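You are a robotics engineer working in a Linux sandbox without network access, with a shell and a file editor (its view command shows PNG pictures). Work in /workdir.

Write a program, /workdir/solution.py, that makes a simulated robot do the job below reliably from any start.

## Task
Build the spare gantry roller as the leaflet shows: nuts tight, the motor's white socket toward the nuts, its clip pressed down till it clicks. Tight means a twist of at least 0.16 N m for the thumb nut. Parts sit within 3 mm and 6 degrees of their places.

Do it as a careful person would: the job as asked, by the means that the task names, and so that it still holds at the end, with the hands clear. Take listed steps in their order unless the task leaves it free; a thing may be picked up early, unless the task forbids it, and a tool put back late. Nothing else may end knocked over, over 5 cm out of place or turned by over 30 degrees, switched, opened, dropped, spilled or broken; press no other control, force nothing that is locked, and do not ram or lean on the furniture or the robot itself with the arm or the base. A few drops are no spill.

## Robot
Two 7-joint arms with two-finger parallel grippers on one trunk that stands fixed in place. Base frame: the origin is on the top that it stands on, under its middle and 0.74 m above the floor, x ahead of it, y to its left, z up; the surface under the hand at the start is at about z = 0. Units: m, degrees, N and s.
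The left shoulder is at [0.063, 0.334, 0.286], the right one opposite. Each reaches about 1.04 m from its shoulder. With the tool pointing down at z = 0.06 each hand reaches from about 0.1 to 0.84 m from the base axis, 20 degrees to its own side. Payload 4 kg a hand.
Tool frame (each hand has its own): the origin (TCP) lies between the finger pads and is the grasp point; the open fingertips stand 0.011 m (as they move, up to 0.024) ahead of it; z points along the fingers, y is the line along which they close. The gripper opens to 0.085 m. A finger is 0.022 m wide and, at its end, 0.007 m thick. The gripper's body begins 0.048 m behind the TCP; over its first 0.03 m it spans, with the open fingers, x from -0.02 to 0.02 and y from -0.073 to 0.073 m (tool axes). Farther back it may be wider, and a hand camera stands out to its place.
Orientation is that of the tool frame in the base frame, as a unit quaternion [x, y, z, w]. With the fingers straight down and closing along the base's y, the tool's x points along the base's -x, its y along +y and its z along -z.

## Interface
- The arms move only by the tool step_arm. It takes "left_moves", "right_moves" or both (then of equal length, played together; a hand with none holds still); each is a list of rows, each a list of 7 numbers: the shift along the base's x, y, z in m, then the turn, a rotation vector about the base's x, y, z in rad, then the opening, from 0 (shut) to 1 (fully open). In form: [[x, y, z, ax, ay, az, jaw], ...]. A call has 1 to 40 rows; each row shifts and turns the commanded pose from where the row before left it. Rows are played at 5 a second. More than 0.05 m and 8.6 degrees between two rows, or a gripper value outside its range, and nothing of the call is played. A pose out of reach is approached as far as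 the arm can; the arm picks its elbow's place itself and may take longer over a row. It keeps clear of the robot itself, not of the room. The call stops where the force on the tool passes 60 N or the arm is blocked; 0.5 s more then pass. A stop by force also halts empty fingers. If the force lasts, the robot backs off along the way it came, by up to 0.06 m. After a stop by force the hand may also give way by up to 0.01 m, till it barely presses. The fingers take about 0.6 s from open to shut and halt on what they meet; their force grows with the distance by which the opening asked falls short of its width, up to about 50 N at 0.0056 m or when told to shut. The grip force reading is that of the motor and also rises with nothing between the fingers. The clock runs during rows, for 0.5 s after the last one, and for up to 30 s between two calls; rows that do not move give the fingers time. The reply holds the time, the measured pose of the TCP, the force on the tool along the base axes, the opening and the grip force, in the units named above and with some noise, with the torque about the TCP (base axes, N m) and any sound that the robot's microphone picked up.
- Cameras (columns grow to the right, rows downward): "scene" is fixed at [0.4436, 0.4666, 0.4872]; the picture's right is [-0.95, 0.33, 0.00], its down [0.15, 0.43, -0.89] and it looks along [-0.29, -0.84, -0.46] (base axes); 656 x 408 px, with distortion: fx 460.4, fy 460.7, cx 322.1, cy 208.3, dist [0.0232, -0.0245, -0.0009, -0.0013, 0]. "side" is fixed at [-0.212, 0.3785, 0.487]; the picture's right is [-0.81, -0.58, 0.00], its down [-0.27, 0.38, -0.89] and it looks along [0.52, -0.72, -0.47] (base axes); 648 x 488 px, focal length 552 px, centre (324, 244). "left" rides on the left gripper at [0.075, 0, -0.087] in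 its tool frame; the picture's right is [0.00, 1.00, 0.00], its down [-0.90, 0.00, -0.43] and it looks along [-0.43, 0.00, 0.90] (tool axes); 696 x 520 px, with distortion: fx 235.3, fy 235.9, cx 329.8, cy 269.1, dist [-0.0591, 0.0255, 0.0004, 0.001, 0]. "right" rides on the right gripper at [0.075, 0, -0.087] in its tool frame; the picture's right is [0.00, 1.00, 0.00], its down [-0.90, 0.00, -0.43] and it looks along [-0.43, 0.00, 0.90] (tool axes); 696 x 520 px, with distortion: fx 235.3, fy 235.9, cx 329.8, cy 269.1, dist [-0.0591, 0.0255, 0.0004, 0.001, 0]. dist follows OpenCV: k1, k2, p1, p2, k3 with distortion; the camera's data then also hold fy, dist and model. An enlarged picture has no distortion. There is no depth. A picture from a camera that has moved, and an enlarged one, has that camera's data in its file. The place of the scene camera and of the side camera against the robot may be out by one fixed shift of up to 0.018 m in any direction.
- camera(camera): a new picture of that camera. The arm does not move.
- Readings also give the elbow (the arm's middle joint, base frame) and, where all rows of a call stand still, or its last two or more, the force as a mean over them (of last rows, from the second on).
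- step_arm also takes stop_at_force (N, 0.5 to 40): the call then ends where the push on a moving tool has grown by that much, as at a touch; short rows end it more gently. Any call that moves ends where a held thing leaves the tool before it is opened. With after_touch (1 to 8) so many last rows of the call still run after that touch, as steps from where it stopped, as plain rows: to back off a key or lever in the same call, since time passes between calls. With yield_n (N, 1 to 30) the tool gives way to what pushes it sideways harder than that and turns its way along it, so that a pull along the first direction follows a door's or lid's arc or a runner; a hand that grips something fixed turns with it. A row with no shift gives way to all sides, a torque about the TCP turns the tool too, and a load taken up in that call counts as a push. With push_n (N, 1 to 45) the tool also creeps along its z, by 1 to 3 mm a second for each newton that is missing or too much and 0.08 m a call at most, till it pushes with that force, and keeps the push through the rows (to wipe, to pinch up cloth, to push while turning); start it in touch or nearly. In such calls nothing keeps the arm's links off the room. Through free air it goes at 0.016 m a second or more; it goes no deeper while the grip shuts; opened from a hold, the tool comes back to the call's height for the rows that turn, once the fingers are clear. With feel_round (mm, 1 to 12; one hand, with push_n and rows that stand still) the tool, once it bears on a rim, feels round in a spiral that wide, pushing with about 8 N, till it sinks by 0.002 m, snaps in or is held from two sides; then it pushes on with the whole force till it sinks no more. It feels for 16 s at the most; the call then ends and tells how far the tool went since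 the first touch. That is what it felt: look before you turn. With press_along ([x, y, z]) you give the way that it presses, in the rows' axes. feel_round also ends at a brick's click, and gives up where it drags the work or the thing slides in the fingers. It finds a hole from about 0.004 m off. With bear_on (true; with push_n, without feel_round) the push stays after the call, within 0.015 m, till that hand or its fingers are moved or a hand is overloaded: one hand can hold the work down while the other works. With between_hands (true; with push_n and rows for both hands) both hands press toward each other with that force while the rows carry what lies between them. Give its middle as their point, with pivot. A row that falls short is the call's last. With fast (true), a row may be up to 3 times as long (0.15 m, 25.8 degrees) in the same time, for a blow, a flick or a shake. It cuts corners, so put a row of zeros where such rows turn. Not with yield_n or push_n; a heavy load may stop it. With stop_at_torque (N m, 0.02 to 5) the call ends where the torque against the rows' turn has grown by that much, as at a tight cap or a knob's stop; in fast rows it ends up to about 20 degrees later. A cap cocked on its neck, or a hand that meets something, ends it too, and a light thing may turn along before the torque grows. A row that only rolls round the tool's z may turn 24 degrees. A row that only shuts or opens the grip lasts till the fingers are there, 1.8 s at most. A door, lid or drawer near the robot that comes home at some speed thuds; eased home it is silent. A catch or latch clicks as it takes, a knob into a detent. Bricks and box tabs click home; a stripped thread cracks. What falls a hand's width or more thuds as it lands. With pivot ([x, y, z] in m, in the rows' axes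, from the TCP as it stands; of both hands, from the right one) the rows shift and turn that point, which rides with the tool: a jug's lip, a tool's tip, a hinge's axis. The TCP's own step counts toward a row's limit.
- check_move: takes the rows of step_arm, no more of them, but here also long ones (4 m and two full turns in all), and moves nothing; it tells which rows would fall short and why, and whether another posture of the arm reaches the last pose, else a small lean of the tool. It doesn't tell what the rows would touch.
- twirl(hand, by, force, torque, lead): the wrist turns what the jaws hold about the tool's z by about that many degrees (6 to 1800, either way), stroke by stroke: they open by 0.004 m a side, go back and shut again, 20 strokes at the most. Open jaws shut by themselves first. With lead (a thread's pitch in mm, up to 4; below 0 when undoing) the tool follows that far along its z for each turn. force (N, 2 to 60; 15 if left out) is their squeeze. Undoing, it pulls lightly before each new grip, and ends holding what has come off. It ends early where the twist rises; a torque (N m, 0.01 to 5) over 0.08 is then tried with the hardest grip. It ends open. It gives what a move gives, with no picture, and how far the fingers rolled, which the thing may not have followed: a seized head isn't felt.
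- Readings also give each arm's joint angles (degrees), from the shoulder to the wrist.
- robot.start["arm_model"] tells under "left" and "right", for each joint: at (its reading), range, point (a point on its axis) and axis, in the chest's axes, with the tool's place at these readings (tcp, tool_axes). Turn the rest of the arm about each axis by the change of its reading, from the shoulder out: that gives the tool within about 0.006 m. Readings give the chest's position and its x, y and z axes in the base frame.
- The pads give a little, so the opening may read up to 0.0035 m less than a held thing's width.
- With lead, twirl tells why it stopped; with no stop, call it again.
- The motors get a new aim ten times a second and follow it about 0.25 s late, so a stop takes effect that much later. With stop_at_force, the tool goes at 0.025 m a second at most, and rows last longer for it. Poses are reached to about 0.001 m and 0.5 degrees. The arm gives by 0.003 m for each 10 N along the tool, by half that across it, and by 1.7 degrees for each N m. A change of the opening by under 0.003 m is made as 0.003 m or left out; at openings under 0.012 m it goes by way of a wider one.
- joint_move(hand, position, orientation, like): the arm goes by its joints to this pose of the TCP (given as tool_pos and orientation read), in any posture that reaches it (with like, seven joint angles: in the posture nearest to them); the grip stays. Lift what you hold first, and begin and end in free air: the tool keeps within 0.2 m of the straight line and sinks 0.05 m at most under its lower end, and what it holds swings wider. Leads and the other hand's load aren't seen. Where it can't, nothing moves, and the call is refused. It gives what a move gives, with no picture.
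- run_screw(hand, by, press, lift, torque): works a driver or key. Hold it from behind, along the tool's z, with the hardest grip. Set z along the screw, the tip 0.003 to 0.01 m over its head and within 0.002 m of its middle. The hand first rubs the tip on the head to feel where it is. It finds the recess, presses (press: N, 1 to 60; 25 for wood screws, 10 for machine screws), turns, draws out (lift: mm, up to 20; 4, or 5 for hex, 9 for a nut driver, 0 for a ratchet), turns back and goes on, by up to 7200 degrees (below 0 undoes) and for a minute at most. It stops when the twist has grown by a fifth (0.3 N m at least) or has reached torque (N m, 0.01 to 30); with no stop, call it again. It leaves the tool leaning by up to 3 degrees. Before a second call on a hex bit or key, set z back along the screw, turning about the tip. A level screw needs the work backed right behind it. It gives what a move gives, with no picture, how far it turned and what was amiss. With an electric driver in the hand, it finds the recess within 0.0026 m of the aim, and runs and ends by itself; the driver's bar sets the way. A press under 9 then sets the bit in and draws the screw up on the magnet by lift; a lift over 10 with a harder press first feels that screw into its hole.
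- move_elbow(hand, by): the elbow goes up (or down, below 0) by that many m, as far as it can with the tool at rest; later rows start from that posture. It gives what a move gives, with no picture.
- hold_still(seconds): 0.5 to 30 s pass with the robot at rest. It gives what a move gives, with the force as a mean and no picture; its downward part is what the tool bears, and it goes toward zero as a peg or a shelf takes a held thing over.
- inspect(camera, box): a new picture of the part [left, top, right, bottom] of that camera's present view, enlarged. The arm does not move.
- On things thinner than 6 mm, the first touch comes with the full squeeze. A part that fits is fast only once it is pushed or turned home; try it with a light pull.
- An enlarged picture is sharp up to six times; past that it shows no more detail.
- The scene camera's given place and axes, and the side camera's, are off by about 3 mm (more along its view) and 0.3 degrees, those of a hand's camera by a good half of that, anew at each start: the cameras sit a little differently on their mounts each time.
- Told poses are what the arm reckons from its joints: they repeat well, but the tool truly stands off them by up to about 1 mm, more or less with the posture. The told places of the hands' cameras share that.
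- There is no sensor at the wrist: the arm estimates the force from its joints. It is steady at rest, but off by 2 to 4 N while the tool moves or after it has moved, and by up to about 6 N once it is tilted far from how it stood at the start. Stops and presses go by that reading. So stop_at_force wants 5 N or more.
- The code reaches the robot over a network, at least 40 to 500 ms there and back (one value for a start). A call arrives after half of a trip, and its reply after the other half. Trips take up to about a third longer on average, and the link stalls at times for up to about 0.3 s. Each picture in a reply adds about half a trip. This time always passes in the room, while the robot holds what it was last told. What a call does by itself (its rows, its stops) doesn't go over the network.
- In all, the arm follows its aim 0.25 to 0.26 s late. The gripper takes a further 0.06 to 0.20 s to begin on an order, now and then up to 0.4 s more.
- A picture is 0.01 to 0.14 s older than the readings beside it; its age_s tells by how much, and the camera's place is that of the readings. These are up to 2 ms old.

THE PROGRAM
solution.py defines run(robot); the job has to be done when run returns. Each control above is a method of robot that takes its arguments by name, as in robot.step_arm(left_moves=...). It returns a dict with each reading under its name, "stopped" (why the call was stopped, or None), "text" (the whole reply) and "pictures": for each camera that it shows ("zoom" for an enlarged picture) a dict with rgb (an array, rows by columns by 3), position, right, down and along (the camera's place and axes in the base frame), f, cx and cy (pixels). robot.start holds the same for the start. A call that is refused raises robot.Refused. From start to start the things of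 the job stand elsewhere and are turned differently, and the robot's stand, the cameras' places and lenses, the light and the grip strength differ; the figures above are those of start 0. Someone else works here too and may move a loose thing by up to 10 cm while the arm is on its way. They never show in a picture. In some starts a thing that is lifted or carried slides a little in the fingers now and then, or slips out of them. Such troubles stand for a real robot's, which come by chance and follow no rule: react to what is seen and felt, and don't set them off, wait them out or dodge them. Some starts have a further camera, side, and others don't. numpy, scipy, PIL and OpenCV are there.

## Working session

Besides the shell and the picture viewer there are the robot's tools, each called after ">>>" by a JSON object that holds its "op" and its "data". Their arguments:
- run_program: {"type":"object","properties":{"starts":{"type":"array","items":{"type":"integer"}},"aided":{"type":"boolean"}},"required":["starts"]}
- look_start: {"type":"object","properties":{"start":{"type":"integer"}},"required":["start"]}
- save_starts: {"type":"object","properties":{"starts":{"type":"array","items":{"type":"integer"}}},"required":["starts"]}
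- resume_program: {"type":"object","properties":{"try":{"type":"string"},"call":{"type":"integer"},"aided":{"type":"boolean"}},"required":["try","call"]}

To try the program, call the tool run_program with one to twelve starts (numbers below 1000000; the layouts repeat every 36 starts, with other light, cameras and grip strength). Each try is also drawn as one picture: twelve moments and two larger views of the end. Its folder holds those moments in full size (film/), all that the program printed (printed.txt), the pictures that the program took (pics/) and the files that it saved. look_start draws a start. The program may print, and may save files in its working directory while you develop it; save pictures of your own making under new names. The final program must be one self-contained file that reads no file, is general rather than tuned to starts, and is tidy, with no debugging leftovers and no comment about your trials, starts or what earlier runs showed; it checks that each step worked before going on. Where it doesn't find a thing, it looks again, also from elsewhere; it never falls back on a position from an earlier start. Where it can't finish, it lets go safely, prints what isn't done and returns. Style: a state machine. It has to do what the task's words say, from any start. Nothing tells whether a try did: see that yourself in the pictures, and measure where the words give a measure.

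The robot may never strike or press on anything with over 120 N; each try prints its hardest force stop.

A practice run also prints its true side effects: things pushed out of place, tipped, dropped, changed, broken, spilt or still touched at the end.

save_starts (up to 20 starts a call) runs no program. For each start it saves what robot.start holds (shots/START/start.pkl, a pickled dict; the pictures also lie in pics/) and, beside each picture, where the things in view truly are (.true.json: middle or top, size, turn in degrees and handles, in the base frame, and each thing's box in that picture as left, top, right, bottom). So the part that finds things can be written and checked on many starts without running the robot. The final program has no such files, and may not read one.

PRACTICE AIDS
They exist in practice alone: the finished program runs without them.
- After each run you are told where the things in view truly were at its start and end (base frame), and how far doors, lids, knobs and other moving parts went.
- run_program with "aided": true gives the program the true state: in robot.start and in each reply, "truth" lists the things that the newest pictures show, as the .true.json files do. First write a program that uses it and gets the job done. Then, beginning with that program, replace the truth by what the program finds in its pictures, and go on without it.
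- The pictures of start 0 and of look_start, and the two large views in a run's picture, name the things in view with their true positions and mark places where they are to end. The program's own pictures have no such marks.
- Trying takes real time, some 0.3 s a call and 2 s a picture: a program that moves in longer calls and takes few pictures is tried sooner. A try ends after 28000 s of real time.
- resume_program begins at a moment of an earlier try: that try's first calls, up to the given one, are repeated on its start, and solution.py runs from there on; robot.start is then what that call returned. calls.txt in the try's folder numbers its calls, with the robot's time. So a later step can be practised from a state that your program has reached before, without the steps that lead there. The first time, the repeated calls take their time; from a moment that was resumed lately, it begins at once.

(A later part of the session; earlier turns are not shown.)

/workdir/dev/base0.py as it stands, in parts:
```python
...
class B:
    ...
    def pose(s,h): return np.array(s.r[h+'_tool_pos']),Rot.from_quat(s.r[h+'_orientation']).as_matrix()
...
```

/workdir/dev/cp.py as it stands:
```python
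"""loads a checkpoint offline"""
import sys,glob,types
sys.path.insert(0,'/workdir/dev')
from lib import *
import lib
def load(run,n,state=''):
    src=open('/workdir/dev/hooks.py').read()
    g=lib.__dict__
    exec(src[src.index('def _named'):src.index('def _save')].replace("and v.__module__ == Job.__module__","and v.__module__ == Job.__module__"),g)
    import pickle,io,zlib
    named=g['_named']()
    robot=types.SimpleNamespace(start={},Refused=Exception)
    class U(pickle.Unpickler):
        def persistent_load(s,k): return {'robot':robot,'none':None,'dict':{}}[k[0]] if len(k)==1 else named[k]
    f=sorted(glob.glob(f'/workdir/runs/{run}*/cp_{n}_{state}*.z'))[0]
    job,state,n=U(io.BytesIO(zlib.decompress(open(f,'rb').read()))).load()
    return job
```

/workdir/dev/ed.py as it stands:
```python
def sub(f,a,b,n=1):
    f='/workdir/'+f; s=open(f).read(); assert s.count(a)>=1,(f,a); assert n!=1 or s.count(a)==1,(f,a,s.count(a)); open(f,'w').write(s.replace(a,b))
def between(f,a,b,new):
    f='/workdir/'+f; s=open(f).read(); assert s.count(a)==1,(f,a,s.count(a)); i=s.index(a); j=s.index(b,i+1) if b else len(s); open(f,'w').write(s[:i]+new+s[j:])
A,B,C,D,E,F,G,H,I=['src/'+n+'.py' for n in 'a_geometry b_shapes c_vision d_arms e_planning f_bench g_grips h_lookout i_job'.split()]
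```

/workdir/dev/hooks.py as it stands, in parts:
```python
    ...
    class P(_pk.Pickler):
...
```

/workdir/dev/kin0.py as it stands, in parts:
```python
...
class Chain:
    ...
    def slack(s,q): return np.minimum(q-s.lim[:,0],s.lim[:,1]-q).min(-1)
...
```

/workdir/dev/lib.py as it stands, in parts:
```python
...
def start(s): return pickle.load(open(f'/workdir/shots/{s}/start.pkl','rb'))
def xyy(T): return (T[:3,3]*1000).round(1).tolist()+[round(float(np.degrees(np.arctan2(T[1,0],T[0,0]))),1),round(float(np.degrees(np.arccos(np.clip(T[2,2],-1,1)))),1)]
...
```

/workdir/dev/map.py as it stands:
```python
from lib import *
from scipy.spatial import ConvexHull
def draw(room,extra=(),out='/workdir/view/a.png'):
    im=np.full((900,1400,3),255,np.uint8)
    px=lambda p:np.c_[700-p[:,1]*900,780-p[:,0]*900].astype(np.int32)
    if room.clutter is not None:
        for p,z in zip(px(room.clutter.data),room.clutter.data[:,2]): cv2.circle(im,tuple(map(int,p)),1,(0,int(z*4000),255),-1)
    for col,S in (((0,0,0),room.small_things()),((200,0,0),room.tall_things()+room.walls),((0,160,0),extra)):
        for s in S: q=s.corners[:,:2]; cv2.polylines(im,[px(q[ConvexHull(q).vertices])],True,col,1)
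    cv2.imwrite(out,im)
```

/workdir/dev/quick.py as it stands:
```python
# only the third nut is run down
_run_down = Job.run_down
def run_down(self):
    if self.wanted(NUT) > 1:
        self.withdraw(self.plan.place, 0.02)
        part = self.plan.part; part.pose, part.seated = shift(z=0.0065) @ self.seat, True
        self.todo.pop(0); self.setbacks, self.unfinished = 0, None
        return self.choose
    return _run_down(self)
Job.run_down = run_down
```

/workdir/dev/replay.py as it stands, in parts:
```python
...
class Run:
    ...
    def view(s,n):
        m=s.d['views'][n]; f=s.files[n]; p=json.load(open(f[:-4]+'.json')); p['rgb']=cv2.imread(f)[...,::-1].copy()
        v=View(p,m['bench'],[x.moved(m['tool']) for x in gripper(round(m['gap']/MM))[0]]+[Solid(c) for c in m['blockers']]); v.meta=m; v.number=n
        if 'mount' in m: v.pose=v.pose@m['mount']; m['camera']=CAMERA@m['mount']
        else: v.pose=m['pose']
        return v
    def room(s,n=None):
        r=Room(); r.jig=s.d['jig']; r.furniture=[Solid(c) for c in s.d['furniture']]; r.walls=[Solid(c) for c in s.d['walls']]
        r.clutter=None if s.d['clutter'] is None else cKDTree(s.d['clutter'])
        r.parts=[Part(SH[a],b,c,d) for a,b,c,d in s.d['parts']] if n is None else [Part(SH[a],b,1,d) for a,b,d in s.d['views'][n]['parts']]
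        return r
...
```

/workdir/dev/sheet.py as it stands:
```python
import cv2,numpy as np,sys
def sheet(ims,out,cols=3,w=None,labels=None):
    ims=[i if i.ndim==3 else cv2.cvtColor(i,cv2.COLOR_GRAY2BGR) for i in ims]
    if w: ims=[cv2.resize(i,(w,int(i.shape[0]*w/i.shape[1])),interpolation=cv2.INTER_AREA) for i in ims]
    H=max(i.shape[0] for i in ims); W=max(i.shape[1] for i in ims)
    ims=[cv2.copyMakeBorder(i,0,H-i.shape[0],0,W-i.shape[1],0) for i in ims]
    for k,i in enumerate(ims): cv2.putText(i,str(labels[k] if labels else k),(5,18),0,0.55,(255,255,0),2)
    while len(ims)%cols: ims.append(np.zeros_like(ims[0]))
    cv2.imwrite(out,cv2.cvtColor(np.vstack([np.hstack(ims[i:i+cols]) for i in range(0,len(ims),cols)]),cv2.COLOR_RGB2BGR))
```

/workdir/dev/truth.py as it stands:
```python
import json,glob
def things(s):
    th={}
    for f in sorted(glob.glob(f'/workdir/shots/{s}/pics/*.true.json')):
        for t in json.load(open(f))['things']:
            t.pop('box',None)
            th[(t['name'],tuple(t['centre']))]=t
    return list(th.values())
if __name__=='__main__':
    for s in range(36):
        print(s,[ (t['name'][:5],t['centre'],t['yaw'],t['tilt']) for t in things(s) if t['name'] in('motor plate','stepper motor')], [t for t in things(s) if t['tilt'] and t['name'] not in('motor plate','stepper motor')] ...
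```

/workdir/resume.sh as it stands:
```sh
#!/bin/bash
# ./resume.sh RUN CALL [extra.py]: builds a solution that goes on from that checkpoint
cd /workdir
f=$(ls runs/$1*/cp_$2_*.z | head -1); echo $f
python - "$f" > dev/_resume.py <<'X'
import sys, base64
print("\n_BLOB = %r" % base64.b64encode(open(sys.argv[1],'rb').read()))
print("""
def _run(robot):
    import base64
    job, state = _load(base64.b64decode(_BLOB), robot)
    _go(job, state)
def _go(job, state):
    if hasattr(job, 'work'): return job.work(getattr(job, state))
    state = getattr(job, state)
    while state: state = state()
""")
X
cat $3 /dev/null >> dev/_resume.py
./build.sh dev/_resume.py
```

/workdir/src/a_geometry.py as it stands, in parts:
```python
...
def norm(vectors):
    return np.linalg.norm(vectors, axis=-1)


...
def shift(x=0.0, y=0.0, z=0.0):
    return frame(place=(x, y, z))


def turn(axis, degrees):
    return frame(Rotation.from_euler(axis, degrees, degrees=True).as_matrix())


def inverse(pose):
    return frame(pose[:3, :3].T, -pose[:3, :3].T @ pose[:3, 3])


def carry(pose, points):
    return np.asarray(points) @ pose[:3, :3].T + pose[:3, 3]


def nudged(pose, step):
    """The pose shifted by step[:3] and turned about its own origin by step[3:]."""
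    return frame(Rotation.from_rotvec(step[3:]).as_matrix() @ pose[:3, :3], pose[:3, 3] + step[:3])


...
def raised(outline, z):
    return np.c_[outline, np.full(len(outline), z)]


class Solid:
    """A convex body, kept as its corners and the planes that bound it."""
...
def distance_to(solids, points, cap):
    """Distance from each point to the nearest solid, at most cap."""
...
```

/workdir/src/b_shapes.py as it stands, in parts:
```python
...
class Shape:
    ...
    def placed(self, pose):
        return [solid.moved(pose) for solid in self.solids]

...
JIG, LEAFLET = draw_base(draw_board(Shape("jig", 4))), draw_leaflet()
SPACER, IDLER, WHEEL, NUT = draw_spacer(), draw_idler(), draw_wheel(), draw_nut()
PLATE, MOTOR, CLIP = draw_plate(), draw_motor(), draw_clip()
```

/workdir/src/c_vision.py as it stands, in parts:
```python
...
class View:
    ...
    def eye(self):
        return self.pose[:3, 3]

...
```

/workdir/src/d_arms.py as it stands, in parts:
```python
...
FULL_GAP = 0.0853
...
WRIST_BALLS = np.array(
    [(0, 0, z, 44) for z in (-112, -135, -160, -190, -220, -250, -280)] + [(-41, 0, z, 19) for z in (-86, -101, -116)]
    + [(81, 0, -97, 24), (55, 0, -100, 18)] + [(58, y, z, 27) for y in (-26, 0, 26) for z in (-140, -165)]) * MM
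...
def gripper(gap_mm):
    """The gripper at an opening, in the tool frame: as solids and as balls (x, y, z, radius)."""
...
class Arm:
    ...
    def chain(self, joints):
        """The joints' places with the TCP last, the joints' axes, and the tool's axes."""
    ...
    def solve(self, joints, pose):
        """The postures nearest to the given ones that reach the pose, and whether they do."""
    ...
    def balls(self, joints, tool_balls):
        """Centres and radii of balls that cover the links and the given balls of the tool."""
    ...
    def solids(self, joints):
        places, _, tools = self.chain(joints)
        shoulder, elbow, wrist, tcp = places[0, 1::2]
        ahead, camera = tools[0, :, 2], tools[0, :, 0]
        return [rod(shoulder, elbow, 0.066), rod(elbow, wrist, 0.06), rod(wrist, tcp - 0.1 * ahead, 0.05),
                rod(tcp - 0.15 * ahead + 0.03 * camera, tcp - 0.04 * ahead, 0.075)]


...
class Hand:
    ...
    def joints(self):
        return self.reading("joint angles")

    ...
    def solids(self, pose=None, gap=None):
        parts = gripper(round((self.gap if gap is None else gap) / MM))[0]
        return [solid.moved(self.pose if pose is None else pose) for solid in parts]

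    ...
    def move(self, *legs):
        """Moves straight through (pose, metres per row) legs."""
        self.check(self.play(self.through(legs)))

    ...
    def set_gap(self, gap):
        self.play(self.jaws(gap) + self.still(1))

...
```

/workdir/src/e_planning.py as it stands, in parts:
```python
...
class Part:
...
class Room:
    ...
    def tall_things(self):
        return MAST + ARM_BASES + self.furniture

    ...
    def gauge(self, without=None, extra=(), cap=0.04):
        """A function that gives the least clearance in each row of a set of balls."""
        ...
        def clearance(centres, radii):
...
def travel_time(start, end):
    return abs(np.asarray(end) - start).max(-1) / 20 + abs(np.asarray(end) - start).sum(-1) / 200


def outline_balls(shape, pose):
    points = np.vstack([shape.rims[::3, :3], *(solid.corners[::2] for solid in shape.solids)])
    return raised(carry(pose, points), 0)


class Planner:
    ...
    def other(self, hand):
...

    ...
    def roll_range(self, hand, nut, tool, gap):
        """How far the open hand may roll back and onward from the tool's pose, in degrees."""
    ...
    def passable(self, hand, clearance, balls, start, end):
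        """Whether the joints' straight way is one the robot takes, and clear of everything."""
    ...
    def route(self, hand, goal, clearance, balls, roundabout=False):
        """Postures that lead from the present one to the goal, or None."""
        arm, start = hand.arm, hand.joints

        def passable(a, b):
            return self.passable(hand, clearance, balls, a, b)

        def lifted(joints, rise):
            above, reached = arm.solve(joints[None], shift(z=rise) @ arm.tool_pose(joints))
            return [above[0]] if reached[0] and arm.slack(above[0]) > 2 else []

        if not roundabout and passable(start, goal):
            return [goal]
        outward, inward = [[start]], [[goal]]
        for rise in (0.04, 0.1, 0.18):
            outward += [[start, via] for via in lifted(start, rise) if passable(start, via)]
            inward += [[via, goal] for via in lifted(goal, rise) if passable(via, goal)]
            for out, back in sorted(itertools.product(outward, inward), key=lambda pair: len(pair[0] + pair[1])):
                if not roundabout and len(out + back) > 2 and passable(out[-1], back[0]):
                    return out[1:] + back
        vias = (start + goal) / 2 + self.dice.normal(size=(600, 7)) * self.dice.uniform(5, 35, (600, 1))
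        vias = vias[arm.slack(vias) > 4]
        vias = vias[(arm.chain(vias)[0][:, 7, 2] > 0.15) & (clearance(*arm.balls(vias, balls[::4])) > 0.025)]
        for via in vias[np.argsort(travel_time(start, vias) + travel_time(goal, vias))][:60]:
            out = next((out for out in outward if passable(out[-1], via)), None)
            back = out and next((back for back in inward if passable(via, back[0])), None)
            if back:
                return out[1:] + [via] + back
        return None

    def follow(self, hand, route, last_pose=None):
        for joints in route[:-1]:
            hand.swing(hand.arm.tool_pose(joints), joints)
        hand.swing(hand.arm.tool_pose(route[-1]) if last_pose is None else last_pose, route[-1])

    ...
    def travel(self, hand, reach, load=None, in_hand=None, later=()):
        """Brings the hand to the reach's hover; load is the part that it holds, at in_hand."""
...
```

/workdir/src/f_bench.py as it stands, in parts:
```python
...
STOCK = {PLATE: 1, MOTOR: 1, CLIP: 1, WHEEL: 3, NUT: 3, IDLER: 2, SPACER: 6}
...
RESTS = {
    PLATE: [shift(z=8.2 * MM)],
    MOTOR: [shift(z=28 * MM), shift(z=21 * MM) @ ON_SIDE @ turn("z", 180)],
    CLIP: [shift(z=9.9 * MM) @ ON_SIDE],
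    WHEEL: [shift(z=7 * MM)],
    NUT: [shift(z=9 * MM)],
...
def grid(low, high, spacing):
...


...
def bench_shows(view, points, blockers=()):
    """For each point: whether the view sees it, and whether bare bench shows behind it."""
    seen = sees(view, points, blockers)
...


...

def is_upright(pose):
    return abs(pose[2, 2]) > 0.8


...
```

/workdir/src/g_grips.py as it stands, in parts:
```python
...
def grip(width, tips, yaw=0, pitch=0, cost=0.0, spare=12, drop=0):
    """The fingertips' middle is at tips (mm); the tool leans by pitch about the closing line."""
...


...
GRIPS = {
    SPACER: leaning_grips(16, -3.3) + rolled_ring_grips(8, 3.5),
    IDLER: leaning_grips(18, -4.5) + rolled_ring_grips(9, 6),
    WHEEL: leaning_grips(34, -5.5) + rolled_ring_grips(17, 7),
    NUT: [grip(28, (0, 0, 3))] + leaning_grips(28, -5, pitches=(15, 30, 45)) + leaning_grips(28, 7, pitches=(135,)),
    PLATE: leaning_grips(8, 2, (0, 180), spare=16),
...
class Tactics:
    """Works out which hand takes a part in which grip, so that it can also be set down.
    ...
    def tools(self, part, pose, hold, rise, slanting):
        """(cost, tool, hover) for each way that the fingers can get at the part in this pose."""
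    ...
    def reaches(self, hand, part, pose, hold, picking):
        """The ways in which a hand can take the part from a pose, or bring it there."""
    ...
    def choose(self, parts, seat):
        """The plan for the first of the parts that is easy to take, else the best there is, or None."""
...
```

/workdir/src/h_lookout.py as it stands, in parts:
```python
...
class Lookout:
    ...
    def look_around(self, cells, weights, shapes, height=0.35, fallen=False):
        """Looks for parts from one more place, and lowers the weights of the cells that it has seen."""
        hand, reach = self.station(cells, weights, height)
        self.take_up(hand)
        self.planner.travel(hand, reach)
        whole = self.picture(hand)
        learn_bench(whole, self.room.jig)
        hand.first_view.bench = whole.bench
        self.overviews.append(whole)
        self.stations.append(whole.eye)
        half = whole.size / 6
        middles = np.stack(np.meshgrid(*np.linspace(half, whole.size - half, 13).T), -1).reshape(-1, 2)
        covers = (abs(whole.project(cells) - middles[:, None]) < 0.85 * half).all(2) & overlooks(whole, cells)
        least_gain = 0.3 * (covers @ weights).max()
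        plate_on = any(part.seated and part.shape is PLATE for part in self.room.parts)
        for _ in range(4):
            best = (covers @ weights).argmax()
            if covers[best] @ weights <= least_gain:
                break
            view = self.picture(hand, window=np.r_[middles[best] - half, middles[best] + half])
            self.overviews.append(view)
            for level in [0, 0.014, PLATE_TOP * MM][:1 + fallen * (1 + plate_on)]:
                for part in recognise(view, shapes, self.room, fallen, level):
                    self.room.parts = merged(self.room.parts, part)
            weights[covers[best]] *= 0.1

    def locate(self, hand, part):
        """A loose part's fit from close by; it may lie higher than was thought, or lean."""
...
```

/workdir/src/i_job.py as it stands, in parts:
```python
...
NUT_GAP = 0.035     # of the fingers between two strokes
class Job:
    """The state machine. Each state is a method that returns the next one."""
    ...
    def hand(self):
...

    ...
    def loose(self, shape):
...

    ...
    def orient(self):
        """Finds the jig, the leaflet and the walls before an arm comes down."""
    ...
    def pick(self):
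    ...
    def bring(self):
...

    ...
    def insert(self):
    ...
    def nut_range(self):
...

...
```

```bash
cd /workdir && cat > /tmp/e4.py <<'E'
import sys; sys.path.insert(0,'/workdir/dev')
from ed import *
between(E,'        vias = (start + goal) / 2','    def follow(','''        scatter = self.dice.normal(size=(800, 7)) * self.dice.uniform(5, 35, (800, 1))
        vias = start + self.dice.uniform(0.1, 0.9, (800, 1)) * (goal - start) + scatter
        vias = vias[arm.slack(vias) > 4]
        vias = vias[(arm.chain(vias)[0][:, 7, 2] > 0.15) & (clearance(*arm.balls(vias, balls[::4])) > 0.025)]
        for via in vias[np.argsort(travel_time(start, vias) + travel_time(goal, vias) + self.dice.uniform(0, 2, len(vias)))][:80]:
            outward.sort(key=lambda out: len(out) + travel_time(out[-1], via))
            inward.sort(key=lambda back: len(back) + travel_time(back[0], via))
            out = next((out + [via] for out in outward[:4] if passable(out[-1], via)), None)
            back = next(([via] + back for back in inward[:4] if passable(via, back[0])), None)
            if out and back:
                return out[1:] + back[1:]
            outward += filter(None, [out])
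            inward += filter(None, [back])
        return None

''')
sub(H,'''            weights[covers[best]] *= 0.1
''','''            weights[covers[best]] *= 0.1
            self.room.clutter = thinned(self.room.clutter, view)
''')
sub(F,'''def is_upright(''','''def thinned(clutter, view):
    """The clutter without the points through which the view shows bare bench."""
    points = [] if clutter is None else clutter.data[~bench_shows(view, clutter.data)[1]]
    return cKDTree(points) if len(points) else None


def is_upright(''')
E
python /tmp/e4.py; cat > /tmp/a.py <<'E'
import sys; sys.path.insert(0,'/workdir/dev')
from cp import *
job=load('023',78,'choose'); job.choose(); p=job.plan
l,r=job.hands
cl=job.room.gauge(None,l.arm.solids(l.joints)); balls=gripper(28)[1]
for k in range(12):
    t=time.time(); x=job.planner.route(r,p.pick.joints,cl,balls); print(x and len(x),'%.1f'%(time.time()-t),end='; ')
E
python /tmp/a.py; cat dev/t6.py
```

```text
4 1.2; 3 1.0; 4 1.8; 4 0.9; 3 0.6; 4 0.7; 3 1.0; 3 0.7; 3 0.7; 2 1.1; 4 1.4; 3 1.0; """offline planning of the whole job from a run's survey: python dev/t6.py RUN"""
from replay import *; from fake import Fake
r=Run(sys.argv[1]); j=Job(Fake(r.start)); n=[n for n in sorted(r.files) if len(r.d['views'][n]['parts'])>=17][0]; room=r.room(n); j.room.__dict__.update(room.__dict__)
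while j.todo:
    t=time.time()
    try: j.choose()
    except Trouble as e: print(e); j.todo.pop(0); j.last_seen=None; continue
    p=j.plan; t1=time.time(); j.planner.working=p.hand; p.hand.calibrated=True; n=len(j.link.robot.log)
    j.link.readings[p.hand.name+'_finger_gap']=p.grip.opening
    j.planner.travel(p.hand,p.pick,later=[p.place.joints]); p.pick.hover=shift(z=0.015)@p.pick.hover; p.hand.swing(p.pick.hover,p.hand.arm.solve(p.pick.joints[None],p.pick.hover)[0][0]); j.link.robot.log.append('|')
    j.planner.travel(p.hand,p.place,p.part,inverse(p.grip.pose)); up=shift(z=0.02)@p.place.hover; p.hand.swing(up,p.hand.arm.solve(p.place.joints[None],up)[0][0])
    print(p.part.shape.name,xyy(p.part.pose)[:2],p.hand.name,p.grip.pitch,'%.1f %.1f %.1f'%(p.cost,p.pick.cost,p.place.cost),p.place.joints.round(),'cpu %.1f %.1f'%(t1-t,time.time()-t1),''.join(l[0][0] for l in j.link.robot.log[n:]),'' if p.to_seat else xyy(p.place.tool@inverse(p.grip.pose)))
    p.part.pose=p.place.tool@inverse(p.grip.pose)
    if p.to_seat: j.todo.pop(0); p.part.seated=True
```

```bash
cd /workdir && ls dev; cat dev/fake.py; head -40 dev/t8.py | cut -c1-260; python - <<'E'
import sys; sys.path.insert(0,'dev')
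from truth import things
import collections
c=collections.Counter(t['name'] for s in range(36) for t in things(s)); print(c)
E
```

```text
_resume.py
ba.py
base0.py
c1.py
cam0.py
cp.py
ed.py
fake.py
hooks.py
jigs.pkl
jp.pkl
jp2.pkl
k1.py
kin0.py
lib.py
m1.py
m2.py
m3.py
m4.py
m5.py
m6.py
m7.py
m8.py
map.py
motor0.pkl
overview.py
quick.py
r_clip.py
r_motor.py
r_nut.py
r_plate.py
refine.py
replay.py
rings.py
sheet.py
show.sh
sum.sh
t1.py
t10.py
t11.py
t12.py
t2.py
t3.py
t4.py
t5.py
t6.py
t7.py
t8.py
t9.py
timing.py
truth.py
x1.py
x2.py
x3.py
x4.py
"""a kinematic stand-in for the robot, to check planning offline"""
from lib import *
class Fake:
    class Refused(Exception): pass
    def __init__(s,n): s.start=start(n); s.t=0; s.log=[]
    def joint_move(s,hand,position,orientation,like):
        s.log.append((hand,np.round(position,3),np.round(like)))
        return {'stopped':None,hand+'_tool_pos':position,hand+'_orientation':orientation,hand+'_joint angles':like}
    def step_arm(s,**k): return {'stopped':None}
    def hold_still(s,**k): return {'stopped':None}
from replay import *
# on_seat + in_fingers offline
for name in sys.argv[1:]:
    r=Run(name); L=open(r.dir+'/log.txt').read().split('\n')
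    for i,l in enumerate(L):
        if l.startswith('on_seat'):
            n=int(L[i-1].split()[0][1:]); v=r.view(n); room=r.room(n); sh=SH[l.split()[1]]
            seat=[f for f in r.d['fits'] if n in f[0]][0][2]
            part=min((p for p in room.parts if p.shape is sh and not p.seated),key=lambda p:norm(p.pose[:3,3]-seat[:3,3]))
            f=pin_down(v,sh,seat,0.003,room.small_things(part))
            print(name,n,l.split()[1:3],(step_between(seat,f.pose)*[1e3,1e3,1e3,57,57,57]).round(1),'%.2f %.2f %.2f -> %.2f'%(f.support,f.colour,f.seen,f.score))
Counter({'spacer': 216, 'grooved wheel': 108, 'thumb nut': 108, 'belt idler': 72, 'motor plate': 36, 'stepper motor': 36})
```

```bash
cd /workdir && cat > dev/mc.py <<'E'
"""offline planning of whole jobs on true layouts with parts moved at random: python dev/mc.py SEED STARTS.."""
from lib import *
import os
class Fake:
    class Refused(Exception): pass
    def __init__(s,n): s.start=start(n); s.log=[]
    def joint_move(s,hand,position,orientation,like):
        s.log.append(hand[0]); return {'stopped':None,'text':'',hand+'_tool_pos':position,hand+'_orientation':orientation,hand+'_joint angles':like}
    def step_arm(s,**k):
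        h=s.job.hands['right_moves' in k]; P=h.order; q=h.joints[None]; s.log.append('s')
        for row in k[h.name+'_moves']: P=nudged(P,np.array(row[:6])); q=h.arm.solve(q,P)[0]
        n=h.name; return {'stopped':None,'text':'',n+'_tool_pos':P[:3,3],n+'_orientation':Rotation.from_matrix(P[:3,:3]).as_quat(),n+'_joint angles':q[0],n+'_finger_gap':row[6]*FULL_GAP}
    def hold_still(s,**k): return {'stopped':None,'text':''}
NAMES={'spacer':SPACER,'grooved wheel':WHEEL,'thumb nut':NUT,'belt idler':IDLER,'motor plate':PLATE,'stepper motor':MOTOR}
def setup(n,rng,move=0.15):
    f=Fake(n); j=f.job=Job(f); room=j.room; c=f'/tmp/room{n}.pkl'
    if not os.path.exists(c):
        j.orient(); pickle.dump((room.jig,[s.corners for s in room.furniture],[s.corners for s in room.walls]),open(c,'wb'))
    room.jig,a,b=pickle.load(open(c,'rb')); room.furniture=[Solid(x) for x in a]; room.walls=[Solid(x) for x in b]
    pts=[raised(grid((-.04,-.165),(.05,-.11),.004)[...,:2].reshape(-1,2),z) for z in (.002,.008,.014,.02)]+[raised(grid((-.05,-.39),(0.0,-.34),.004)[...,:2].reshape(-1,2),z) for z in (.002,.01,.02,.03,.036)]
    room.clutter=cKDTree(carry(room.jig,np.vstack(pts)))
    for t in things(n):
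        sh=NAMES[t['name']]; rest=RESTS[sh][int(sh is MOTOR and (t['centre'][2]<.03 or rng.random()<.2))]
        room.parts.append(Part(sh,shift(*t['centre'][:2])@turn('z',t['yaw']+90 if sh is PLATE else rng.uniform(0,360))@rest))
    def free(p): return room.gauge(p)(outline_balls(p.shape,p.pose)[None,:,:3],np.zeros(1))[0]>.006
    clip=Part(CLIP,np.eye(4)); room.parts.append(clip)
    while True:
        clip.pose=room.jig@shift(rng.uniform(-.2,.22),rng.uniform(-.5,-.12))@turn('z',rng.uniform(0,360))@RESTS[CLIP][0]
        if free(clip) and room.gauge(clip)(clip.pose[None,None,:3,3],np.zeros(1))[0]>.025: break
    keep=np.ones(len(room.clutter.data),bool)
    for p in room.parts: keep&=distance_to(p.solids(),room.clutter.data,.02)>.008
    room.clutter=cKDTree(room.clutter.data[keep])
    for p in room.parts:
        if rng.random()<move:
            old=p.pose
            for _ in range(20):
                p.pose=shift(*rng.uniform(-.07,.07,2))@old
                if free(p): break
            else: p.pose=old
    return j
def play(j):
    out=[]
    while j.todo and len(out)<40:
        t=time.time()
        try: j.choose()
        except Trouble as e:
            g=j.room.ghosts[-1]; out.append('\nNOWAY %s %s\n'%(g.shape.name,xyy(g.pose))); g.pose=j.seat; g.seated=True; j.room.parts.append(g); j.todo.pop(0); j.last_seen=None; continue
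        p=j.plan; j.planner.working=p.hand; p.hand.calibrated=True; n=len(j.link.robot.log)
        try:
            p.hand.set_gap(p.grip.opening)
            j.planner.travel(p.hand,p.pick,later=[p.place.joints]); p.hand.move((shift(z=0.015)@p.hand.order,.02))
            j.link.readings[p.hand.name+'_finger_gap']=p.grip.width; j.in_hand=inverse(p.grip.pose)
            j.bring()
            if p.part.shape is NUT and p.to_seat:
                a,b=j.nut_range(); out.append('rng%d'%(b-a)+'!!!'*(b-a<70))
            p.hand.move((shift(z=0.02)@p.hand.order,.02))
        except Trouble as e: out.append('\nTROUBLE %s %s %s\n'%(e,p.part.shape.name,xyy(p.part.pose))); p.part.tried.append(p.pick.tool); continue
        if p.cost>45 or not p.to_seat or time.time()-t>15: out.append('%s/%s/p%d/c%.0f%s/%.0fs'%(p.part.shape.name,p.hand.name[0],p.grip.pitch,p.cost,'' if p.to_seat else '/ASIDE',time.time()-t))
        p.part.pose=p.place.tool@inverse(p.grip.pose); p.part.tried.clear()
        if p.to_seat: j.todo.pop(0); p.part.seated=True
    return ' '.join(out)
if __name__=='__main__':
    for n in map(int,sys.argv[2:]):
        j=setup(n,np.random.default_rng(int(sys.argv[1])*100+n)); t=time.time(); s=play(j); print(n,xyy(j.room.jig)[:2],s,'[%.0fs]'%(time.time()-t),flush=True)
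E
export OMP_NUM_THREADS=1 OPENBLAS_NUM_THREADS=1; nohup python dev/mc.py 1 $(seq 0 35) > /tmp/mc1.txt 2>&1 &
sleep 100; cat /tmp/mc1.txt; ./resume.sh 022 275 dev/quick.py; grep -n "^#275" runs/022*/log.txt | cut -c1-100; tail -3 runs/022*/calls.txt | cut -c1-100; grep -n "^27[3-8]\b" runs/022*/calls.txt | cut -c1-140
```

```text
0 [283.7, -333.3] rng0!!! rng0!!! nut/r/p-30/c63/ASIDE/5s rng250 clip/r/p90/c49/ASIDE/1s [40s]
1 [228.0, -24.9] 
NOWAY spacer [183.0, -148.0, 5.0, -20.3, 0.0]
 rng250 nut/r/p-15/c33/ASIDE/11s rng250 nut/r/p-45/c41/ASIDE/5s rng250 
NOWAY clip [124.1, -489.4, 9.9, 170.6, 90.0]
 [47s]
runs/022_start7/cp_275_tighten.z
2343 solution.py
520:#275 t614.6 r1372 cpu0.0 step_arm left  2rows d[0. 0. 0.] jaw35.0 -> [229.6 -29.3  93. ] F[1.5, 
576 1330.5 s step_arm
577 1335.2 s joint_move
578 1335.4 s inspect
273:273 612.3 s step_arm
274:274 613.1 s step_arm
275:275 614.6 s step_arm
276:276 616.3 s step_arm
277:277 617.8 s step_arm
278:278 618.6 s step_arm
```

>>> {"op": "resume_program", "data": {"try": "022_start7", "call": 275}}

```text
start 7: the program ran to its end; ended at 783 s after 73 calls; force stops 0; side effects: none; picture: runs/024_start7/film.png
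truly, at the start (base frame, m): spacer middle [0.43, 0.179, 0.005], turned 158.0 degrees; spacer middle [0.187, 0.11, 0.005], turned 46.0 degrees; grooved wheel middle [0.4, -0.086, 0.007], turned -49.0 degrees; spacer middle [0.236, 0.104, 0.005], turned 83.0 degrees; spacer middle [0.332, 0.25, 0.005], turned -99.0 degrees; grooved wheel middle [0.265, 0.265, 0.007], turned 51.0 degrees; spacer middle [0.192, 0.061, 0.005], turned -88.0 degrees; spacer middle [0.274, 0.083, 0.005], turned -126.0 degrees; grooved wheel middle [0.323, 0.158, 0.007], turned -81.0 degrees; belt idler middle [0.36, 0.296, 0.006], turned -125.0 degrees; belt idler middle [0.154, 0.286, 0.006], turned -124.0 degrees; motor plate middle [0.218, -0.173, 0.021], turned 87.0 degrees; stepper motor middle [0.272, -0.372, 0.024], turned 127.0 degrees; thumb nut middle [0.158, -0.123, 0.009], turned -136.0 degrees; thumb nut middle [0.097, -0.18, 0.009], turned 177.0 degrees; thumb nut middle [0.221, -0.419, 0.009], turned 81.0 degrees
truly, at the end (base frame, m): spacer middle [0.281, -0.072, 0.045], turned 157.0 degrees; spacer middle [0.282, 0.012, 0.045], turned 43.0 degrees; grooved wheel middle [0.282, 0.012, 0.033], turned -51.0 degrees; spacer middle [0.281, -0.072, 0.021], turned 48.0 degrees; spacer middle [0.23, -0.03, 0.045], turned -106.0 degrees; grooved wheel middle [0.23, -0.03, 0.033], turned 27.0 degrees; spacer middle [0.23, -0.03, 0.021], turned -108.0 degrees; spacer middle [0.282, 0.012, 0.021], turned -130.0 degrees; grooved wheel middle [0.281, -0.072, 0.033], turned -72.0 degrees; belt idler middle [0.308, -0.016, 0.037], turned -146.0 degrees; belt idler middle [0.307, -0.044, 0.037], turned -68.0 degrees; motor plate middle [0.284, -0.03, 0.061], turned -91.0 degrees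; stepper motor middle [0.326, -0.031, 0.067], turned -91.0 degrees; thumb nut middle [0.282, 0.012, 0.073], turned -162.0 degrees; thumb nut middle [0.281, -0.072, 0.073], turned 157.0 degrees; thumb nut middle [0.23, -0.029, 0.067], turned 134.0 degrees
The gantry roller is built.
```

```bash
cd /workdir; dev/sum.sh 024; cat /tmp/mc1.txt | tr -d '\n' | sed 's/s\]/s]\n/g; s/rng250 //g' | cut -c1-400
```

```text
--- /workdir/runs/024_start7
#287 motor/l/p105/c58 ASIDE #298 motor/l/p45/c30 
#303 t675.2 r1228 REFUSED joint_move was refused: it found no way there; nothing moved [0.3121198767240607, -0.03007679172814795, 0.20615953647412594] [  82.   23.   -3
#304 t676.9 r1230 REFUSED joint_move was refused: it found no way there; nothing moved [0.3121198767240607, -0.030076791728148703, 0.166159536474127] [  83.   29.   -2.
#314 clip/l/p-90/c57 ASIDE #324 clip/l/p-45/c34 
#342 t778.0 r1387 heard: snap
#345 t781.5 r1401 == finish
 #346 t783.2 r1402
0 [283.7, -333.3] rng0!!! rng0!!! nut/r/p-30/c63/ASIDE/5s clip/r/p90/c49/ASIDE/1s [40s]
1 [228.0, -24.9] NOWAY spacer [183.0, -148.0, 5.0, -20.3, 0.0] nut/r/p-15/c33/ASIDE/11s nut/r/p-45/c41/ASIDE/5s NOWAY clip [124.1, -489.4, 9.9, 170.6, 90.0] [47s]
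2 [282.8, 170.8] rng190 clip/r/p90/c50/ASIDE/1s [37s]
3 [270.0, -37.8] nut/l/p-15/c30/ASIDE/3s NOWAY clip [179.3, -517.1, 10.3, 57.5, 90.0] [30s]
4 [280.7, -28.0] nut/l/p15/c32/ASIDE/3s clip/r/p-90/c67/ASIDE/1s [23s]
5 [283.7, -30.6] NOWAY plate [334.0, -209.0, 8.2, -9.0, 0.0] [23s]
6 [282.8, -26.6] motor/l/p45/c46/0s clip/r/p-90/c62/ASIDE/1s [22s]
7 [283.8, -34.7] NOWAY nut [221.0, -419.0, 9.0, -103.2, 0.0] NOWAY motor [272.0, -372.0, 21.0, -129.3, 90.0] clip/r/p90/c58/ASIDE/1s [20s]
8 [228.9, -29.8] nut/l/p30/c40/ASIDE/4s [39s]
9 [285.1, -30.0] clip/r/p90/c57/ASIDE/1s [22s]
10 [289.0, -129.3] [27s]
11 [284.2, -29.7] NOWAY spacer [282.0, -161.0, 5.0, -72.9, 0.0] nut/l/p15/c34/ASIDE/3s [29s]
12 [280.6, -30.5] NOWAY plate [318.0, -199.0, 8.2, -35.0, 0.0] nut/l/p-15/c36/ASIDE/7s [31s]
13 [282.5, -26.6] spacer/r/p-30/c58/8s nut/l/p30/c34/ASIDE/3s [34s]
14 [237.1, 22.9] spacer/l/p-15/c49/3s NOWAY spacer [332.0, -4.0, 5.0, -98.0, 0.0] motor/r/p90/c58/ASIDE/4s clip/r/p90/c60/ASIDE/1s [36s]
15 [279.0, -32.1] NOWAY plate [299.0, -190.0, 8.2, -88.0, 0.0] clip/r/p90/c52/ASIDE/1s [21s]
16 [281.8, -328.9] rng0!!! rng0!!! NOWAY nut [309.0, -434.0, 9.0, 99.6, 0.0] NOWAY motor [410.0, -482.0, 21.0, 134.0, 90.0] clip/r/p90/c52/ASIDE/1s [42s]
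17 [281.2, 170.5] rng0!!! rng0!!! [43s]
18 [288.2, 178.5] rng190 nut/l/p-15/c46/ASIDE/5s rng0!!! [35s]
19 [227.6, -290.7] NOWAY spacer [257.0, -387.0, 5.0, -96.4, 0.0] plate/r/p-45/c50/1s nut/r/p0/c36/ASIDE/8s nut/l/p-15/c52/ASIDE/6s NOWAY nut [392.0, -594.0, 9.0, 130.1, 0.0] clip/r/p-90/c51/ASIDE/1s [53s]
20 [224.2, -28.4] nut/r/p-30/c37/ASIDE/10s nut/r/p-45/c52/ASIDE/5s clip/r/p-90/c59/ASIDE/1s [47s]
21 [280.7, -30.9] NOWAY plate [234.0, -200.0, 8.2, 150.0, 0.0] nut/r/p45/c45/ASIDE/5s clip/r/p-90/c53/ASIDE/1s [24s]
22 [280.0, -29.0] NOWAY plate [294.0, -201.0, 8.2, 5.0, 0.0] nut/l/p-30/c40/ASIDE/7s [24s]
23 [285.1, -29.9] [19s]
24 [231.6, 120.9] nut/l/p-15/c42/ASIDE/5s rng0!!! NOWAY motor [29.0, -94.0, 21.0, 147.3, 90.0] clip/l/p90/c61/ASIDE/1s [34s]
25 [280.1, -229.1] NOWAY plate [239.0, -415.0, 8.2, 135.0, 0.0] rng0!!! NOWAY nut [213.0, -670.0, 9.0, -76.2, 0.0] clip/r/p90/c51/ASIDE/1s [37s]
26 [272.5, -23.1] NOWAY spacer [295.0, 68.0, 5.0, -21.5, 0.0] motor/l/p120/c78/ASIDE/4s NOWAY clip [193.9, -479.2, 9.9, -31.6, 90.0] [30s]
27 [283.5, -76.2] spacer/r/p-45/c53/2s motor/l/p-90/c54/ASIDE/4s [31s]
28 [281.8, -229.2] rng0!!! NOWAY nut [198.0, -537.0, 9.0, 38.8, 0.0] clip/r/p-90/c57/ASIDE/1s [53s]
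29 [278.0, -36.8] nut/l/p-15/c30/ASIDE/10s nut/l/p-15/c36/ASIDE/6s [38s]
30 [277.2, 172.3] NOWAY wheel [293.0, 43.0, 7.0, 164.3, 0.0] clip/r/p90/c50/ASIDE/1s [24s]
31 [278.9, -329.5] rng0!!! rng0!!! nut/r/p-15/c61/ASIDE/3s rng245 clip/r/p90/c53/ASIDE/1s [44s]
32 [279.1, -230.8] nut/r/p45/c53/ASIDE/8s rng0!!! nut/r/p45/c67/ASIDE/6s rng235 clip/r/p-90/c53/ASIDE/1s [52s]
33 [233.3, 72.0] clip/r/p-90/c66/ASIDE/1s [32s]
34 [277.6, -26.9] nut/r/p-15/c31/ASIDE/16s nut/r/p-45/c44/ASIDE/11s nut/r/p45/c52/ASIDE/6s NOWAY clip [214.1, -409.9, 10.0, 138.7, 90.0] [65s]
35 [281.0, -330.7] spacer/l/p-45/c57/8s NOWAY plate [146.0, -488.0, 8.2, 153.0, 0.0] rng0!!! rng0!!! nut/r/p0/c46/ASIDE/4s rng235 motor/r/p45/c59/ASIDE/4s clip/r/p90/c52/ASIDE/1s [54s]
```

```bash
cd /workdir
cat > /tmp/a.py <<'E'
import sys; sys.path.insert(0,'/workdir/dev')
from mc import *
for n in (0,17,24,25):
    j=setup(n,np.random.default_rng(100+n))
    while j.todo[0][0] is not NUT:
        p=j.loose(j.todo[0][0])[0]; p.pose=j.seat; p.seated=True; j.todo.pop(0)
    for k in range(3):
        p=j.loose(NUT)[0]; T=Tactics(j.planner,{h:0 for h in j.hands})
        for h in j.hands:
            rs=sorted(T.reaches(h,p,j.seat,GRIPS[NUT][0],False),key=lambda r:r.cost)
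            out=[]
            for r in rs[:3]:
                j.link.readings.update({h.name+'_joint angles':r.joints,h.name+'_tool_pos':r.hover[:3,3],h.name+'_orientation':Rotation.from_matrix(r.hover[:3,:3]).as_quat()})
                o=j.planner.other(h); j.link.readings[o.name+'_joint angles']=np.array([0,-30,0,60,0,60,0.])
                low=h.arm.solve(r.joints[None],r.tool)[0]
                out.append('c%.0f %s sl%.0f fr%.0f %s'%(r.cost,low[0].round().astype(int),h.arm.slack(low)[0],1e3*j.room.gauge(p)(*h.arm.balls(low,WRIST_BALLS))[0],j.planner.roll_range(h,p,r.tool,NUT_GAP)))
            print(n,k,xyy(j.seat)[:2],h.name,len(rs),' | '.join(out[:2]))
        p.pose=j.seat; p.seated=True; j.todo.pop(0)
E
python /tmp/a.py
```

```text
0 0 [283.7, -291.3] left 24 c1 [ 70  59   0  49   0  72 -10] sl45 fr37 (-125, 125) | c2 [ 70  59   0  49   0  72 -25] sl45 fr37 (-125, 125)
0 0 [283.7, -291.3] right 24 c13 [-35  26 -58 141  44  32 -59] sl4 fr37 (0, 0) | c13 [-35  26 -58 141  44  32 -44] sl4 fr37 (0, 0)
0 1 [283.6, -375.3] left 0 
0 1 [283.6, -375.3] right 24 c11 [-56  26 -57 141  43  32  23] sl4 fr37 (0, 0) | c12 [-56  26 -57 141  43  32   8] sl4 fr37 (0, 0)
0 2 [232.2, -333.2] left 13 c3 [ 75  64   0  39   0  78 -60] sl37 fr37 (-70, 40) | c3 [ 75  64   0  39   0  78 -45] sl37 fr37 (-85, 25)
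0 2 [232.2, -333.2] right 0 
17 0 [281.3, 212.5] left 24 c6 [-15  27 -55 138  43  34 -15] sl7 fr37 (0, 0) | c7 [-15  27 -55 138  43  34 -30] sl7 fr37 (0, 0)
17 0 [281.3, 212.5] right 24 c3 [ 43  61 -57  71  50  73  21] sl44 fr37 (-125, 125) | c4 [ 43  61 -57  71  50  73  36] sl44 fr37 (-125, 125)
17 1 [281.1, 128.5] left 24 c3 [ 42  21   0 131   0  28 -42] sl14 fr37 (-125, 125) | c4 [ 42  21   0 131   0  28 -27] sl14 fr37 (-125, 125)
17 1 [281.1, 128.5] right 24 c2 [64 40  0 91  0 49 -4] sl54 fr30 (-125, 125) | c3 [ 64  40   0  91   0  49 -19] sl54 fr30 (-125, 125)
17 2 [229.7, 170.7] left 14 c12 [ -1  26 -57 140  43  32 -61] sl5 fr37 (0, 0) | c12 [ -1  26 -57 140  43  32 -76] sl5 fr37 (0, 0)
17 2 [229.7, 170.7] right 14 c4 [ 71  42   0  86   0  52 -56] sl59 fr25 (-40, 70) | c5 [ 71  42   0  86   0  52 -41] sl59 fr25 (-25, 85)
24 0 [231.6, 162.9] left 24 c8 [ 14  20 -37 140  27  27 -14] sl5 fr37 (0, 0) | c9 [ 14  20 -37 140  27  27 -29] sl5 fr37 (0, 0)
24 0 [231.6, 162.9] right 24 c2 [71 41  0 88  0 51 49] sl57 fr27 (-125, 125) | c4 [71 41  0 88  0 51 34] sl57 fr27 (-125, 125)
24 1 [231.5, 78.9] left 24 c3 [ 55  21   0 130   0  29  50] sl15 fr37 (-125, 125) | c3 [ 55  21   0 130   0  29  65] sl15 fr37 (-125, 125)
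24 1 [231.5, 78.9] right 24 c1 [ 67  34   0 104   0  42  -7] sl41 fr37 (-125, 125) | c2 [ 67  34   0 104   0  42 -22] sl41 fr37 (-125, 125)
24 2 [180.1, 121.0] left 14 c10 [ 17  27 -56 139  43  33  42] sl6 fr37 (0, 0) | c10 [ 30  20 -37 140  27  27 -75] sl5 fr37 (0, 0)
24 2 [180.1, 121.0] right 14 c3 [ 75  36   0 100   0  45 -60] sl45 fr37 (-40, 70) | c3 [ 75  36   0 100   0  45 -45] sl45 fr37 (-25, 85)
25 0 [280.1, -187.1] left 24 c4 [ 96  57  59  80 -50  71  28] sl46 fr29 (-40, 125) | c5 [ 96  57  59  80 -50  71  13] sl46 fr29 (-40, 125)
25 0 [280.1, -187.1] right 24 c6 [  6  21 -34 136  25  28  45] sl9 fr37 (-125, 125) | c6 [  6  21 -34 136  25  28 -60] sl9 fr37 (-125, 125)
25 1 [280.2, -271.1] left 24 c2 [70 56  0 56  0 68 50] sl49 fr31 (-125, 125) | c4 [70 56  0 56  0 68 35] sl49 fr31 (-125, 125)
25 1 [280.2, -271.1] right 24 c11 [-30  25 -57 141  43  32  -3] sl4 fr37 (0, 0) | c12 [-30  25 -57 141  43  32 -18] sl4 fr37 (0, 0)
25 2 [228.7, -229.1] left 14 c5 [ 48  61 -57  71  50  72  60] sl45 fr32 (-40, 70) | c5 [ 48  61 -57  71  50  72  45] sl45 fr24 (-25, 85)
25 2 [228.7, -229.1] right 0 
```

```bash
cd /workdir && cat > dev/why.py <<'E'
from mc import *
from map import draw
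def why(seed,n,name,xy):
    j=setup(n,np.random.default_rng(seed*100+n)); sh={s.name:s for s in STOCK}[name]
    p=min((q for q in j.room.parts if q.shape is sh),key=lambda q:norm(q.pose[:2,3]*1e3-xy))
    while j.todo[0][0] is not sh:
        q=j.loose(j.todo[0][0])[0]; q.pose=j.seat; q.seated=True; j.todo.pop(0)
    T=Tactics(j.planner,{h:0 for h in j.hands}); out=[]
    for g in GRIPS[sh]:
        tl=T.tools(p,p.pose,g,0.075,True); a=[len(T.reaches(h,p,p.pose,g,True)) for h in j.hands]; b=[len(T.reaches(h,p,j.seat,g,False)) for h in j.hands]
        if tl: out.append('p%d:%d%s%s'%(g.pitch,len(tl),a,b))
    near=sorted((round(1e3*distance_to(q.solids(),p.pose[None,:3,3],.1)[0]),q.shape.name) for q in j.room.parts if q is not p)[:2]
    print(n,name,xyy(p.pose),near,'clutter %.0f jig %.0f tall %.0f'%(1e3*j.room.clutter.query(p.pose[:3,3])[0],1e3*distance_to(JIG.placed(j.room.jig),p.pose[None,:3,3],.2)[0],1e3*distance_to(j.room.tall_things()+j.room.walls,p.pose[None,:3,3],.3)[0]),' '.join(out).replace(', ',','))
    return j,p
if __name__=='__main__':
    import re
    txt=open(sys.argv[2]).read().replace('\n',' ')
    for part in re.split(r's\] ?',txt):
        if part.strip():
            n=int(part.split()[0])
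            for m in re.finditer(r'NOWAY (\w+) \[([-\d.]+), ([-\d.]+)',part): why(int(sys.argv[1]),n,m[1],np.array([float(m[2]),float(m[3])]))
E
cd dev; python why.py 1 /tmp/mc1.txt | cut -c1-330
```

```text
1 spacer [183.0, -148.0, 5.0, -20.3, 0.0] [(49, 'motor'), (89, 'nut')] clutter 16 jig 38 tall 120 
1 clip [124.1, -489.4, 9.9, 170.6, 90.0] [(100, 'idler'), (100, 'idler')] clutter 92 jig 200 tall 125 p90:1[0,0][0,0] p-90:1[0,0][0,0] p-65:1[0,0][0,0]
3 clip [179.3, -517.1, 10.3, 57.5, 90.0] [(100, 'idler'), (100, 'idler')] clutter 99 jig 200 tall 113 p90:1[0,0][0,0] p-90:1[0,0][0,0] p-65:1[0,0][0,0]
5 plate [334.0, -209.0, 8.2, -9.0, 0.0] [(74, 'clip'), (77, 'nut')] clutter 18 jig 93 tall 153 
7 nut [221.0, -419.0, 9.0, -103.2, 0.0] [(21, 'motor'), (100, 'clip')] clutter 23 jig 200 tall 133 p0:2[0,0][24,24] p-45:2[0,0][17,19] p-30:1[0,0][22,22] p30:1[0,0][22,22] p45:2[0,0][18,19]
7 motor [272.0, -372.0, 21.0, -129.3, 90.0] [(100, 'clip'), (100, 'idler')] clutter 33 jig 200 tall 170 
11 spacer [282.0, -161.0, 5.0, -72.9, 0.0] [(74, 'plate'), (100, 'clip')] clutter 15 jig 46 tall 140 
12 plate [318.0, -199.0, 8.2, -35.0, 0.0] [(57, 'motor'), (96, 'nut')] clutter 18 jig 84 tall 150 
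14 spacer [332.0, -4.0, 5.0, -98.0, 0.0] [(61, 'idler'), (67, 'spacer')] clutter 98 jig 9 tall 77 
15 plate [299.0, -190.0, 8.2, -88.0, 0.0] [(100, 'clip'), (100, 'idler')] clutter 17 jig 73 tall 131 
16 nut [309.0, -434.0, 9.0, 99.6, 0.0] [(51, 'wheel'), (52, 'plate')] clutter 22 jig 20 tall 157 
16 motor [410.0, -482.0, 21.0, 134.0, 90.0] [(100, 'clip'), (100, 'idler')] clutter 80 jig 85 tall 74 p-135:1[0,1][0,0] p-120:1[0,1][0,0] p-105:1[0,1][0,0] p-90:1[0,1][0,0] p-75:1[0,1][0,0] p-60:1[0,0][0,0] p-45:1[0,0][0,0] p45:1[0,0][0,0] p60:1[0,0][0,0] p75:1[0,1][0,0] p90:1[0,1][0,0] p105:1[0,1][0,0] p120:1[0,1][0,0] p135:1[0
19 spacer [257.0, -387.0, 5.0, -96.4, 0.0] [(72, 'idler'), (99, 'plate')] clutter 17 jig 11 tall 139 
19 nut [392.0, -594.0, 9.0, 130.1, 0.0] [(100, 'clip'), (100, 'idler')] clutter 172 jig 200 tall 82 p0:23[0,23][24,0] p-45:15[0,11][11,14] p-30:19[0,19][11,12] p-15:21[0,21][18,9] p15:24[0,24][18,9] p30:21[0,20][11,12] p45:18[0,13][11,14]
21 plate [234.0, -200.0, 8.2, 150.0, 0.0] [(100, 'clip'), (100, 'idler')] clutter 18 jig 84 tall 170 
22 plate [294.0, -201.0, 8.2, 5.0, 0.0] [(100, 'clip'), (100, 'idler')] clutter 19 jig 87 tall 157 
24 motor [29.0, -94.0, 21.0, 147.3, 90.0] [(100, 'clip'), (100, 'idler')] clutter 170 jig 181 tall 47 
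25 plate [239.0, -415.0, 8.2, 135.0, 0.0] [(100, 'clip'), (100, 'idler')] clutter 24 jig 101 tall 150 p-45:1[0,1][0,0] p-30:1[0,1][0,0] p15:1[0,0][1,1] p-15:1[0,0][1,1] p30:1[0,1][0,0] p45:1[0,1][0,0]
25 nut [213.0, -670.0, 9.0, -76.2, 0.0] [(90, 'nut'), (100, 'clip')] clutter 54 jig 200 tall 163 p0:24[0,24][24,24] p-45:11[0,6][12,15] p-30:19[0,13][17,15] p-15:24[0,24][22,16] p15:24[0,24][22,16] p30:19[0,13][17,15] p45:13[0,8][12,15]
26 spacer [295.0, 68.0, 5.0, -21.5, 0.0] [(67, 'idler'), (69, 'spacer')] clutter 204 jig 6 tall 144 
26 clip [193.9, -479.2, 9.9, -31.6, 90.0] [(100, 'idler'), (100, 'idler')] clutter 72 jig 200 tall 148 p90:1[0,0][0,0] p-90:1[0,0][0,0]
28 nut [198.0, -537.0, 9.0, 38.8, 0.0] [(19, 'motor'), (100, 'clip')] clutter 48 jig 200 tall 182 p0:4[0,4][24,24] p-45:4[1,3][12,15] p-30:6[0,4][17,15] p-15:4[0,2][22,16] p15:4[0,2][22,16] p30:6[0,4][17,15] p45:4[2,2][12,15]
30 wheel [293.0, 43.0, 7.0, 164.3, 0.0] [(64, 'nut'), (67, 'plate')] clutter 25 jig 44 tall 125 
34 clip [214.1, -409.9, 10.0, 138.7, 90.0] [(100, 'idler'), (100, 'idler')] clutter 14 jig 200 tall 124 p45:1[0,0][2,2] p-45:1[0,0][2,2] p90:1[0,0][0,0] p-90:1[0,0][0,0] p65:1[0,0][0,0] p-65:1[0,0][0,0]
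35 plate [146.0, -488.0, 8.2, 153.0, 0.0] [(81, 'nut'), (100, 'clip')] clutter 95 jig 93 tall 129 p-45:1[0,1][0,0] p-30:1[0,1][0,0] p-15:1[0,1][1,0] p0:1[0,0][1,1] p15:1[0,0][0,1] p0:1[0,0][1,1] p15:1[0,1][1,0] p30:1[0,1][0,0] p45:1[0,1][0,0]
```

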